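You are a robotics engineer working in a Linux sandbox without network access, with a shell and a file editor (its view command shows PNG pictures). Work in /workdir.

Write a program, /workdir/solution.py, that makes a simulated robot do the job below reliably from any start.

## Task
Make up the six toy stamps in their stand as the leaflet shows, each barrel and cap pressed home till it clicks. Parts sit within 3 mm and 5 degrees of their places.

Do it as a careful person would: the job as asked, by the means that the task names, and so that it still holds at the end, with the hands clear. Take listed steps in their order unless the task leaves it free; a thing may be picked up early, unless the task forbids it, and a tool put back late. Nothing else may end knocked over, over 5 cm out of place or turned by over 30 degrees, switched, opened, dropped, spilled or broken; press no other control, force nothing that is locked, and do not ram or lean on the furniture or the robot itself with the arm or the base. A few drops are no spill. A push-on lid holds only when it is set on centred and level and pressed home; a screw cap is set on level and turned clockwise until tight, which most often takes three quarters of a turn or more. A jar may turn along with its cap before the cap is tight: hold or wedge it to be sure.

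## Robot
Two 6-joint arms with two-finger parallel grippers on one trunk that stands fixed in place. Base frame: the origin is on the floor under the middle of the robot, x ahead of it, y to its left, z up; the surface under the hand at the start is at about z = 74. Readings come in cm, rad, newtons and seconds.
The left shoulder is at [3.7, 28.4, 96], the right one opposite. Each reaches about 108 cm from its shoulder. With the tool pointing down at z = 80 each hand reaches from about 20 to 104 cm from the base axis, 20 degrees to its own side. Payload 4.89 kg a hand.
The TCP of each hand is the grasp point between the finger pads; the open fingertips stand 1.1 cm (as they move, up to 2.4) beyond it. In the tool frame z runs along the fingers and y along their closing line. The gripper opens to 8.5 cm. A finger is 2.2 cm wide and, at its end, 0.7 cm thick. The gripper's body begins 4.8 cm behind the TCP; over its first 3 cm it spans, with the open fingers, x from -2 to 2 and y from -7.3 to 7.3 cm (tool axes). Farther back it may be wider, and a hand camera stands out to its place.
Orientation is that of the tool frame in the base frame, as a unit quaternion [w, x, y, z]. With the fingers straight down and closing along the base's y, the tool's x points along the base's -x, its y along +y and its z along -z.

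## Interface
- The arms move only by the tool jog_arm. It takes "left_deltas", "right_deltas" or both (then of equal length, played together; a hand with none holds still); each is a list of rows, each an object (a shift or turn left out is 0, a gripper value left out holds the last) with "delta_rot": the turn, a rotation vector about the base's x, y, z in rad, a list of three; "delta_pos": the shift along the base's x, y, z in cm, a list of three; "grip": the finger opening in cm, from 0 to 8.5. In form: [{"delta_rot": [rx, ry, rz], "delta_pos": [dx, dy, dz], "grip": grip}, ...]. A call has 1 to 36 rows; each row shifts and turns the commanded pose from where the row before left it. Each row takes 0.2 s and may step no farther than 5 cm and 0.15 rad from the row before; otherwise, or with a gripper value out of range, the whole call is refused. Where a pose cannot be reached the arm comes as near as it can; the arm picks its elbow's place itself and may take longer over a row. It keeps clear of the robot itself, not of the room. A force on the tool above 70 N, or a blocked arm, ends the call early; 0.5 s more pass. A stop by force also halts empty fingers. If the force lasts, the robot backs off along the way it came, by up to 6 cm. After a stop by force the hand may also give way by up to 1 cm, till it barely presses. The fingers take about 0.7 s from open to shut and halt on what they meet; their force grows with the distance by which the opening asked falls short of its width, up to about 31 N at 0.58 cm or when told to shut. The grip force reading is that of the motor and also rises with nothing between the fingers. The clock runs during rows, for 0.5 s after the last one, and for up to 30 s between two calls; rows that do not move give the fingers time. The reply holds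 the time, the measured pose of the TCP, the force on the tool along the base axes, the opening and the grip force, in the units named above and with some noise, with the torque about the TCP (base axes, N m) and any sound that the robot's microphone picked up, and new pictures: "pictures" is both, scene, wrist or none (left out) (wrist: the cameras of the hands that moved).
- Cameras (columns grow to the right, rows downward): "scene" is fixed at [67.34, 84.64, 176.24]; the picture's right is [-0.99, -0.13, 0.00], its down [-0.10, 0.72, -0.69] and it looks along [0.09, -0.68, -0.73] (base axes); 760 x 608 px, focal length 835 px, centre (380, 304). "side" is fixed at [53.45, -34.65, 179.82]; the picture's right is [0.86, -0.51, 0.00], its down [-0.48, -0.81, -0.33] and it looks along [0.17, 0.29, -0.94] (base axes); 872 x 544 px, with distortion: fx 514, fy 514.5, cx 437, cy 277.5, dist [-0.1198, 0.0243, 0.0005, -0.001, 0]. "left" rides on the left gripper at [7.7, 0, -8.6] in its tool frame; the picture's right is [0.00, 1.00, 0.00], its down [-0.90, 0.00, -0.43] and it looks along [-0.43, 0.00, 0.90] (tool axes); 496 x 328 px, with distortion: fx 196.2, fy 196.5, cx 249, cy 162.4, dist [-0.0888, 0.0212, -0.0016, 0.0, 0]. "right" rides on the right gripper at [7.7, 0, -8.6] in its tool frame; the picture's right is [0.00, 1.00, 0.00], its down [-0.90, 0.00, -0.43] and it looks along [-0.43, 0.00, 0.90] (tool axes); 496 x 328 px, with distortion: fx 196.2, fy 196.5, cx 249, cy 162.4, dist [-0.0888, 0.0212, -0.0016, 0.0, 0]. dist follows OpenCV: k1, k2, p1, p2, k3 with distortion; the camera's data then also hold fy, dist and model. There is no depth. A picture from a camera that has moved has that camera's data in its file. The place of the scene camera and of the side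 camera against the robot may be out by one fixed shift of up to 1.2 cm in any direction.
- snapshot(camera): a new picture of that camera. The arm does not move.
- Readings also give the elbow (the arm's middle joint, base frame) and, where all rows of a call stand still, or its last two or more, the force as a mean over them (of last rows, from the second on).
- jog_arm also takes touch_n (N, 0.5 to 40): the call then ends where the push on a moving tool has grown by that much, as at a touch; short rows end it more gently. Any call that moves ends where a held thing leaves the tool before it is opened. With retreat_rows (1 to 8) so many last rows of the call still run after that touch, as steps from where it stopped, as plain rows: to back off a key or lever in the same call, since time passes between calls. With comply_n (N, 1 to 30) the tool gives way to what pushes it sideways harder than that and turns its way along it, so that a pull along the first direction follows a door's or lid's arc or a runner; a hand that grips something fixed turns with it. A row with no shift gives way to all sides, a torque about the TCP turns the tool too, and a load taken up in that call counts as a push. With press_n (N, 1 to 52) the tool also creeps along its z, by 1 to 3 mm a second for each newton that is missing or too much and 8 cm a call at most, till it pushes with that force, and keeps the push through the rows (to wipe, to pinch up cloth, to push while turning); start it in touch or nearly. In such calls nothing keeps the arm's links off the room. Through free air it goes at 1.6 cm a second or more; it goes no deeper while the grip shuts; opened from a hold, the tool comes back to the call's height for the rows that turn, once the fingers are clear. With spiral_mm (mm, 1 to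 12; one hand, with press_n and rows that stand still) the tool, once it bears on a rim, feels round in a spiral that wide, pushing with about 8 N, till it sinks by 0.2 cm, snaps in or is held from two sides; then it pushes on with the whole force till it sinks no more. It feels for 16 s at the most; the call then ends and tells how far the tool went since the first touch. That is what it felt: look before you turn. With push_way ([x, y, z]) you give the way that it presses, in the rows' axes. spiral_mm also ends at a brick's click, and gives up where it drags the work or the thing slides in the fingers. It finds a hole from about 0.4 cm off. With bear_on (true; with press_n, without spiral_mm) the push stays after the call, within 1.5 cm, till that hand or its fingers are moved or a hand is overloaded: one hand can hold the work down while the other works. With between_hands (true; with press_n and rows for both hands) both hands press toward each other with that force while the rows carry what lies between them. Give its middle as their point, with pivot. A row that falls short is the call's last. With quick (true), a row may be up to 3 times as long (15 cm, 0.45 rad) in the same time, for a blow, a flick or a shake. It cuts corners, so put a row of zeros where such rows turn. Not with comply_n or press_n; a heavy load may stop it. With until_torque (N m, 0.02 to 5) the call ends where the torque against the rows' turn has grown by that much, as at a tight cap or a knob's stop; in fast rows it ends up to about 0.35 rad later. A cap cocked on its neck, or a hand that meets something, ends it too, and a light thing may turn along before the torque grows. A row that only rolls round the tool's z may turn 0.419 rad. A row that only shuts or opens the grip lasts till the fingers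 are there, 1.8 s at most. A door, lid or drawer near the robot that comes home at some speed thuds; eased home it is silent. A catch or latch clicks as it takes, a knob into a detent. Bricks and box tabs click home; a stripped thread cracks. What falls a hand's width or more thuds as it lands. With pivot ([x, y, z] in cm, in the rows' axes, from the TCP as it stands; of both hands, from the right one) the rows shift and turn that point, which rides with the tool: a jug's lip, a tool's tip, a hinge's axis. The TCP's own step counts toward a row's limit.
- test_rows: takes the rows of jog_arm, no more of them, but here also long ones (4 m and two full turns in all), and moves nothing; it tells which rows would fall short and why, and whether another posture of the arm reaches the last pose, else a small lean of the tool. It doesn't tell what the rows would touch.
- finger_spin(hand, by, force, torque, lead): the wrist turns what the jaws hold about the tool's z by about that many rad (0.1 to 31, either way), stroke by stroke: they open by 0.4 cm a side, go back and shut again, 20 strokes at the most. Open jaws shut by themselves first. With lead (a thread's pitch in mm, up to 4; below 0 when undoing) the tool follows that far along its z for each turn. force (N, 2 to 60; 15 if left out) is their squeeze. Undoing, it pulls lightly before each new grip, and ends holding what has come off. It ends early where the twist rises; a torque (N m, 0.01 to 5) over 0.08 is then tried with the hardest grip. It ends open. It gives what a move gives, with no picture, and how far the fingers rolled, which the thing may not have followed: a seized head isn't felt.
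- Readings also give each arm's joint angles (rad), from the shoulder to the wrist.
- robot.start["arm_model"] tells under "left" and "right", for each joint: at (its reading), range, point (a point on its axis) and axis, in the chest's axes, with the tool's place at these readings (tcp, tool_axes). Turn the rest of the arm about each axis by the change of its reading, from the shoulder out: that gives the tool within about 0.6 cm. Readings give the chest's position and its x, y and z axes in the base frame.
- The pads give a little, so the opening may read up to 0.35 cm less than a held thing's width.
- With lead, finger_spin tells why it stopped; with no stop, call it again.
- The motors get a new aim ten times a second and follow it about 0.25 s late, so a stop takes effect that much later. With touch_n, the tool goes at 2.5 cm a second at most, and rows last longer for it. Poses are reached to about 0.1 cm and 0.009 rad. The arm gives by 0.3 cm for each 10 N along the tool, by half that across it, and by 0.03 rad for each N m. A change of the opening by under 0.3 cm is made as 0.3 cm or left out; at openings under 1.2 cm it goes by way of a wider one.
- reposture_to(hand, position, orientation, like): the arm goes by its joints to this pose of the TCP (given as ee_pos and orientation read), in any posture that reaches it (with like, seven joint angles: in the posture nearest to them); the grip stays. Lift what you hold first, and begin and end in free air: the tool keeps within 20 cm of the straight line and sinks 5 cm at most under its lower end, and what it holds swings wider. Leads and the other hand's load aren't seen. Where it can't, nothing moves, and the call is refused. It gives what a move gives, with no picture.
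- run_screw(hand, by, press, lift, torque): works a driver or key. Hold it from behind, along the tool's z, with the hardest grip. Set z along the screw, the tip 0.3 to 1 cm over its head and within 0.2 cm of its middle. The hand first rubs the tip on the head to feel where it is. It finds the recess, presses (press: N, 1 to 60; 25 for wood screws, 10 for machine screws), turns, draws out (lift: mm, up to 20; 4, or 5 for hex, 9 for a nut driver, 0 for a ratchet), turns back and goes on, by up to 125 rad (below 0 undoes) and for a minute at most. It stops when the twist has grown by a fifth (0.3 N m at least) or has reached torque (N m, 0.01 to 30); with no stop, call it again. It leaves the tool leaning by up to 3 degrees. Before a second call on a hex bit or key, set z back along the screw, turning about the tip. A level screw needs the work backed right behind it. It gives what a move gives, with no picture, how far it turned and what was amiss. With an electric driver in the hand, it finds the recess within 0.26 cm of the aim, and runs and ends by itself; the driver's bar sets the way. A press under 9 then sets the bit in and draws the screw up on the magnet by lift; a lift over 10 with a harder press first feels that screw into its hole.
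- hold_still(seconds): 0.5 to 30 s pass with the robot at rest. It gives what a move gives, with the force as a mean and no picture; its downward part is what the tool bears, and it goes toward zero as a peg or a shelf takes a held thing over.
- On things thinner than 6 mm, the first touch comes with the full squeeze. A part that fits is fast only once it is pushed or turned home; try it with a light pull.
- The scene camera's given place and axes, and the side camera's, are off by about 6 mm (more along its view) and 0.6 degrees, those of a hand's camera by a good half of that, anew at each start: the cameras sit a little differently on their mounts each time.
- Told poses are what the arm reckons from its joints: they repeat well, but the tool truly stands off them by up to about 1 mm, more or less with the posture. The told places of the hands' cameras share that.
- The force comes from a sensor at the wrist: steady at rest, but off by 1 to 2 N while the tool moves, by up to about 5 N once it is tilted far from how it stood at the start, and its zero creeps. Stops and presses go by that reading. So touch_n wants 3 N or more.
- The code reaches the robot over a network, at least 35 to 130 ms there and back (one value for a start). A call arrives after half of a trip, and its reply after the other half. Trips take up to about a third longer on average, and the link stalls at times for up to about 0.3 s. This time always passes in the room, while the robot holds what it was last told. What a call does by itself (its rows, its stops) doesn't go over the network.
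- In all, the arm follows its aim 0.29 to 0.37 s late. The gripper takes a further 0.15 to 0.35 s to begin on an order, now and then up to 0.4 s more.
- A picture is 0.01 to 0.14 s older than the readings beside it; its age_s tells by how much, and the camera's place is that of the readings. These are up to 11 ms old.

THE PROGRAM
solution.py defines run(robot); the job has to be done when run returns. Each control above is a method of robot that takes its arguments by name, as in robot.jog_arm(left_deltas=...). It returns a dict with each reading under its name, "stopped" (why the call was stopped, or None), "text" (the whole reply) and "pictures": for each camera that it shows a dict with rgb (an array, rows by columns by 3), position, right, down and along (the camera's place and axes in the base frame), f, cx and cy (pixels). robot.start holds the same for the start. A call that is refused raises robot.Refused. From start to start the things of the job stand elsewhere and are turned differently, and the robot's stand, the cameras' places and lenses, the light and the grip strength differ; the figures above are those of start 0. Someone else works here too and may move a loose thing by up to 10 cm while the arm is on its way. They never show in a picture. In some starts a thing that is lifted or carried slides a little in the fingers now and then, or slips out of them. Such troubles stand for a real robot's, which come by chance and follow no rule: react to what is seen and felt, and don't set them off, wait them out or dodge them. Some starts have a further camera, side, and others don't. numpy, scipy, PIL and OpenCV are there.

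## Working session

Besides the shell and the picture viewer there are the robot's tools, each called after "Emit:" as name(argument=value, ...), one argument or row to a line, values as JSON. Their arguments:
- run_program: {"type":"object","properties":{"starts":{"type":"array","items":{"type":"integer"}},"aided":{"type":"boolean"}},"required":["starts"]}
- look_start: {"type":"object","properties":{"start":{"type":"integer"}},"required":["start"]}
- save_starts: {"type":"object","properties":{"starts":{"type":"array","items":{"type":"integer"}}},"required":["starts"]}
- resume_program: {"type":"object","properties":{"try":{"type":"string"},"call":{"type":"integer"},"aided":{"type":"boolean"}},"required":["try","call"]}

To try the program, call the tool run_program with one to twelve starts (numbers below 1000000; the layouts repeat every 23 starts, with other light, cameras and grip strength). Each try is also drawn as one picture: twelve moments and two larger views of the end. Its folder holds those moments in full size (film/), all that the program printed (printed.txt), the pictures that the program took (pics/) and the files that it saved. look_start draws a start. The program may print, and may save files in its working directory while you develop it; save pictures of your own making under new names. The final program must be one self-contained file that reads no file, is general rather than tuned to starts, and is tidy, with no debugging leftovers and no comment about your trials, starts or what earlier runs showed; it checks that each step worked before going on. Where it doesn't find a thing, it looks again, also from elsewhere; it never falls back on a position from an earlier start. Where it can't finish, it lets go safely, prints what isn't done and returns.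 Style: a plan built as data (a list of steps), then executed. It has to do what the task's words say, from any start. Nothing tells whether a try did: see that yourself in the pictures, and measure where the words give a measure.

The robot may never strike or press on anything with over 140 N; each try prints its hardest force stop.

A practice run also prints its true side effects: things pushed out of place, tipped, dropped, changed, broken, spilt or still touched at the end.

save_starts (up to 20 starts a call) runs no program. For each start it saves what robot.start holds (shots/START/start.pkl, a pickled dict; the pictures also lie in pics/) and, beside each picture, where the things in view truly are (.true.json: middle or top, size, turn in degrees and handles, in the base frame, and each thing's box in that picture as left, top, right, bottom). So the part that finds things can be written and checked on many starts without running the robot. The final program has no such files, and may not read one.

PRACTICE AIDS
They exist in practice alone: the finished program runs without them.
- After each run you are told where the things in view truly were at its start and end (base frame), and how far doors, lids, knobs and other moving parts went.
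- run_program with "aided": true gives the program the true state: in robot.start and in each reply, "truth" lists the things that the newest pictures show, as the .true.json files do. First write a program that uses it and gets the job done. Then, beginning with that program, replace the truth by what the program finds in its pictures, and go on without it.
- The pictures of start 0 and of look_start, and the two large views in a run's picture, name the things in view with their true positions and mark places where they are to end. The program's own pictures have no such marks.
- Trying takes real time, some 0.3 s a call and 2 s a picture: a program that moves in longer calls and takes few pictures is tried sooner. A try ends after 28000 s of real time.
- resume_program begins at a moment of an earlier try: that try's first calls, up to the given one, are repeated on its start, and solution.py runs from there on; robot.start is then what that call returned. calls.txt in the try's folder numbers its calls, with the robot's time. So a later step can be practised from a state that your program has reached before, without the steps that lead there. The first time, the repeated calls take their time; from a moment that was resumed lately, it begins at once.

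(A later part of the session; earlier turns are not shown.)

View /workdir/v/b.png

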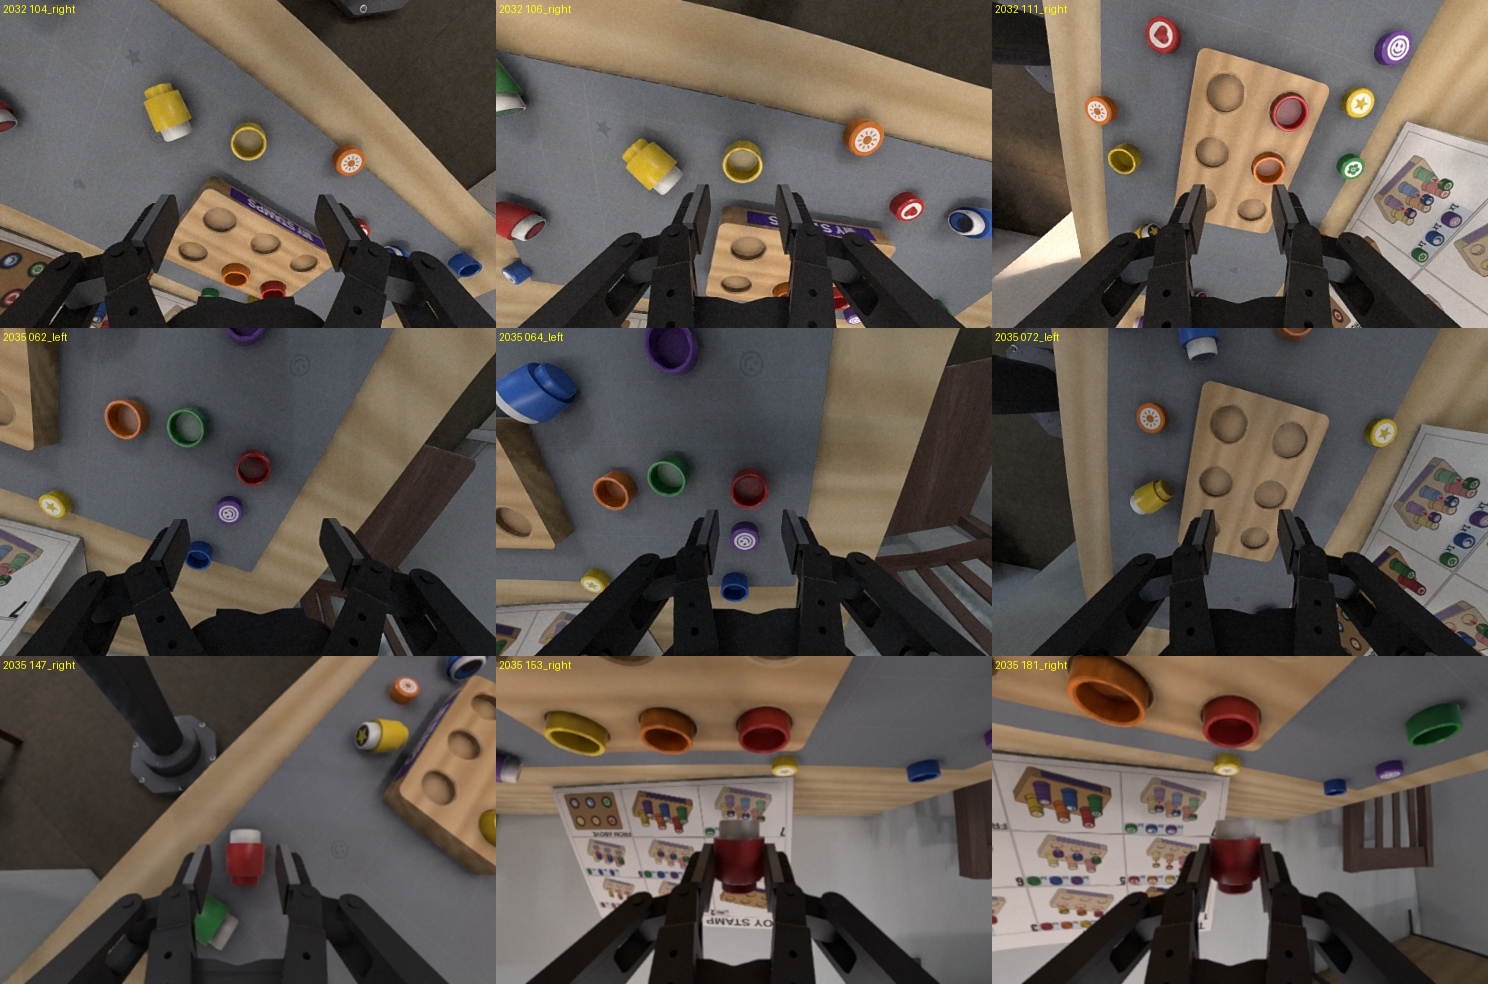

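Emit:
run_program(
  starts=[2046],
  aided=false,
)

```text
start 2046: the program ran to its end; ended at 1113 s after 461 calls; force stops 0; side effects: none; picture: runs/030_start2046/film.png
truly, at the start (base frame, cm): red dust cup middle [83.4, 22.6, 75.5], turned 72.0 degrees; orange dust cup middle [75.2, 14.7, 75.5], turned 177.0 degrees; yellow dust cup middle [89.8, -28.9, 75.5], turned -40.0 degrees; green dust cup middle [83.1, 15.2, 75.5], turned 96.0 degrees; blue dust cup middle [64.4, 25.7, 75.5], turned 78.0 degrees; purple dust cup middle [65.6, 3.9, 75.5], turned 3.0 degrees; red stamp barrel middle [78.8, -31.3, 76.2], turned 166.0 degrees; red picture cap middle [92.8, 12.4, 75.3], turned -104.0 degrees; orange stamp barrel middle [60.4, -28.2, 75.6], turned -163.0 degrees; orange picture cap middle [71.5, -38.7, 75.3], turned -84.0 degrees; yellow stamp barrel middle [90.2, -5.5, 76.2], turned 90.0 degrees; yellow picture cap middle [91.2, 19.4, 75.3], turned -88.0 degrees; green stamp barrel middle [63.5, -19.9, 76.2], turned 50.0 degrees; green picture cap middle [72.9, -31.6, 75.3], turned -15.0 degrees; blue stamp barrel middle [92.9, 3.4, 76.2], turned -11.0 degrees; blue picture cap middle [93.6, -35.7, 75.3], turned -72.0 degrees
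truly, at the end (base frame, cm): red dust cup middle [82.8, 1.5, 77.5], turned 60.0 degrees; orange dust cup middle [82.9, -4.8, 77.5], turned 165.0 degrees; yellow dust cup middle [82.8, -11.0, 77.5], turned -41.0 degrees; green dust cup middle [76.7, 1.4, 77.5], turned 91.0 degrees; blue dust cup middle [76.6, -4.9, 77.5], turned 53.0 degrees; purple dust cup middle [76.6, -11.0, 77.5], turned -20.0 degrees; red stamp barrel middle [82.8, 1.5, 79.6], turned -124.0 degrees; red picture cap middle [82.8, 1.5, 81.7], turned -90.0 degrees; orange stamp barrel middle [82.9, -4.8, 79.6], turned 122.0 degrees; orange picture cap middle [82.9, -4.8, 81.7], turned -53.0 degrees; yellow stamp barrel middle [82.8, -11.0, 79.6], turned -60.0 degrees; yellow picture cap middle [82.8, -11.0, 81.7], turned -89.0 degrees; green stamp barrel middle [76.7, 1.4, 79.6], turned 169.0 degrees; green picture cap middle [76.7, 1.4, 81.7], turned -19.0 degrees; blue stamp barrel middle [76.6, -4.9, 79.6], turned -180.0 degrees; blue picture cap middle [76.6, -4.9, 81.7], turned -89.0 degrees
fit the yellow cap: the fingers shut to 2.2 cm, which is not the width of the yellow cap
All six stamps are made up.
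```

```bash
cd /workdir && python3 dev/t_purple2.py 030; md5sum solution.py runs/030_start2046/solution.py; cat runs/028_*/printed.txt runs/029_*/printed.txt runs/030_*/printed.txt | sed -E 's/^[^:]*: //; s/(red|orange|yellow|green|blue|purple) (cup|barrel|cap)/PART/; s/[0-9.]+ cm/N cm/' | sort | uniq -c
```

```text
030_start2046 [ 76.51 -10.96  82.39] label dia 2.07 mirror axis 0.0 deg 0.86
9f4180ffb684a037859a2c65e82ae2a8  solution.py
9f4180ffb684a037859a2c65e82ae2a8  runs/030_start2046/solution.py
     23 All six stamps are made up.
      2 the PART did not go into its seat
      8 the PART is no longer between the fingers
      6 the PART, or something beside it, has moved
      1 the fingers met something on the way down to the PART
      2 the fingers shut to N cm, which is not the width of the PART
```

View /workdir/runs/030_start2046/film.png

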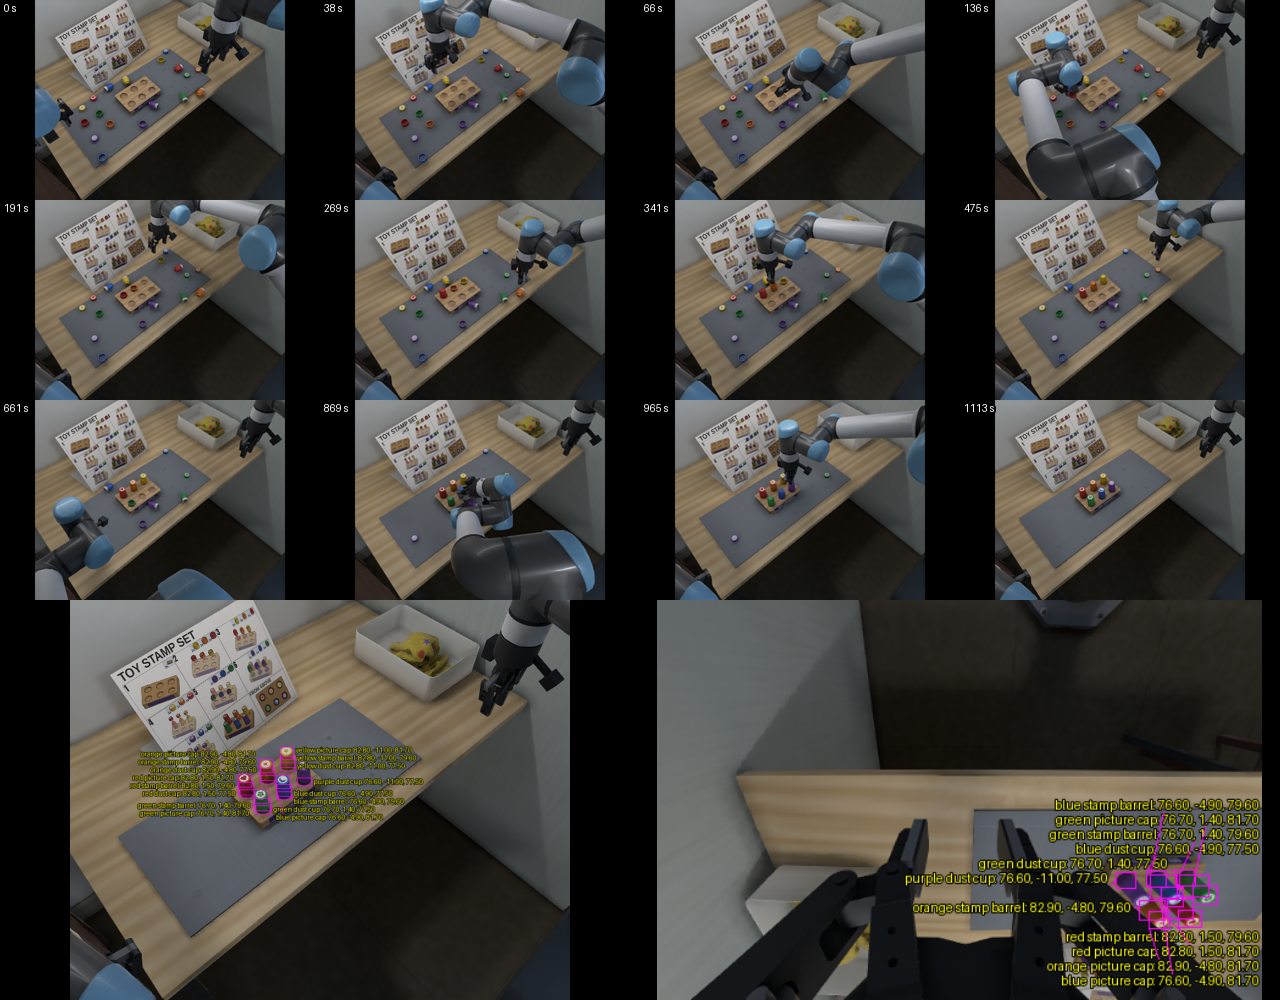

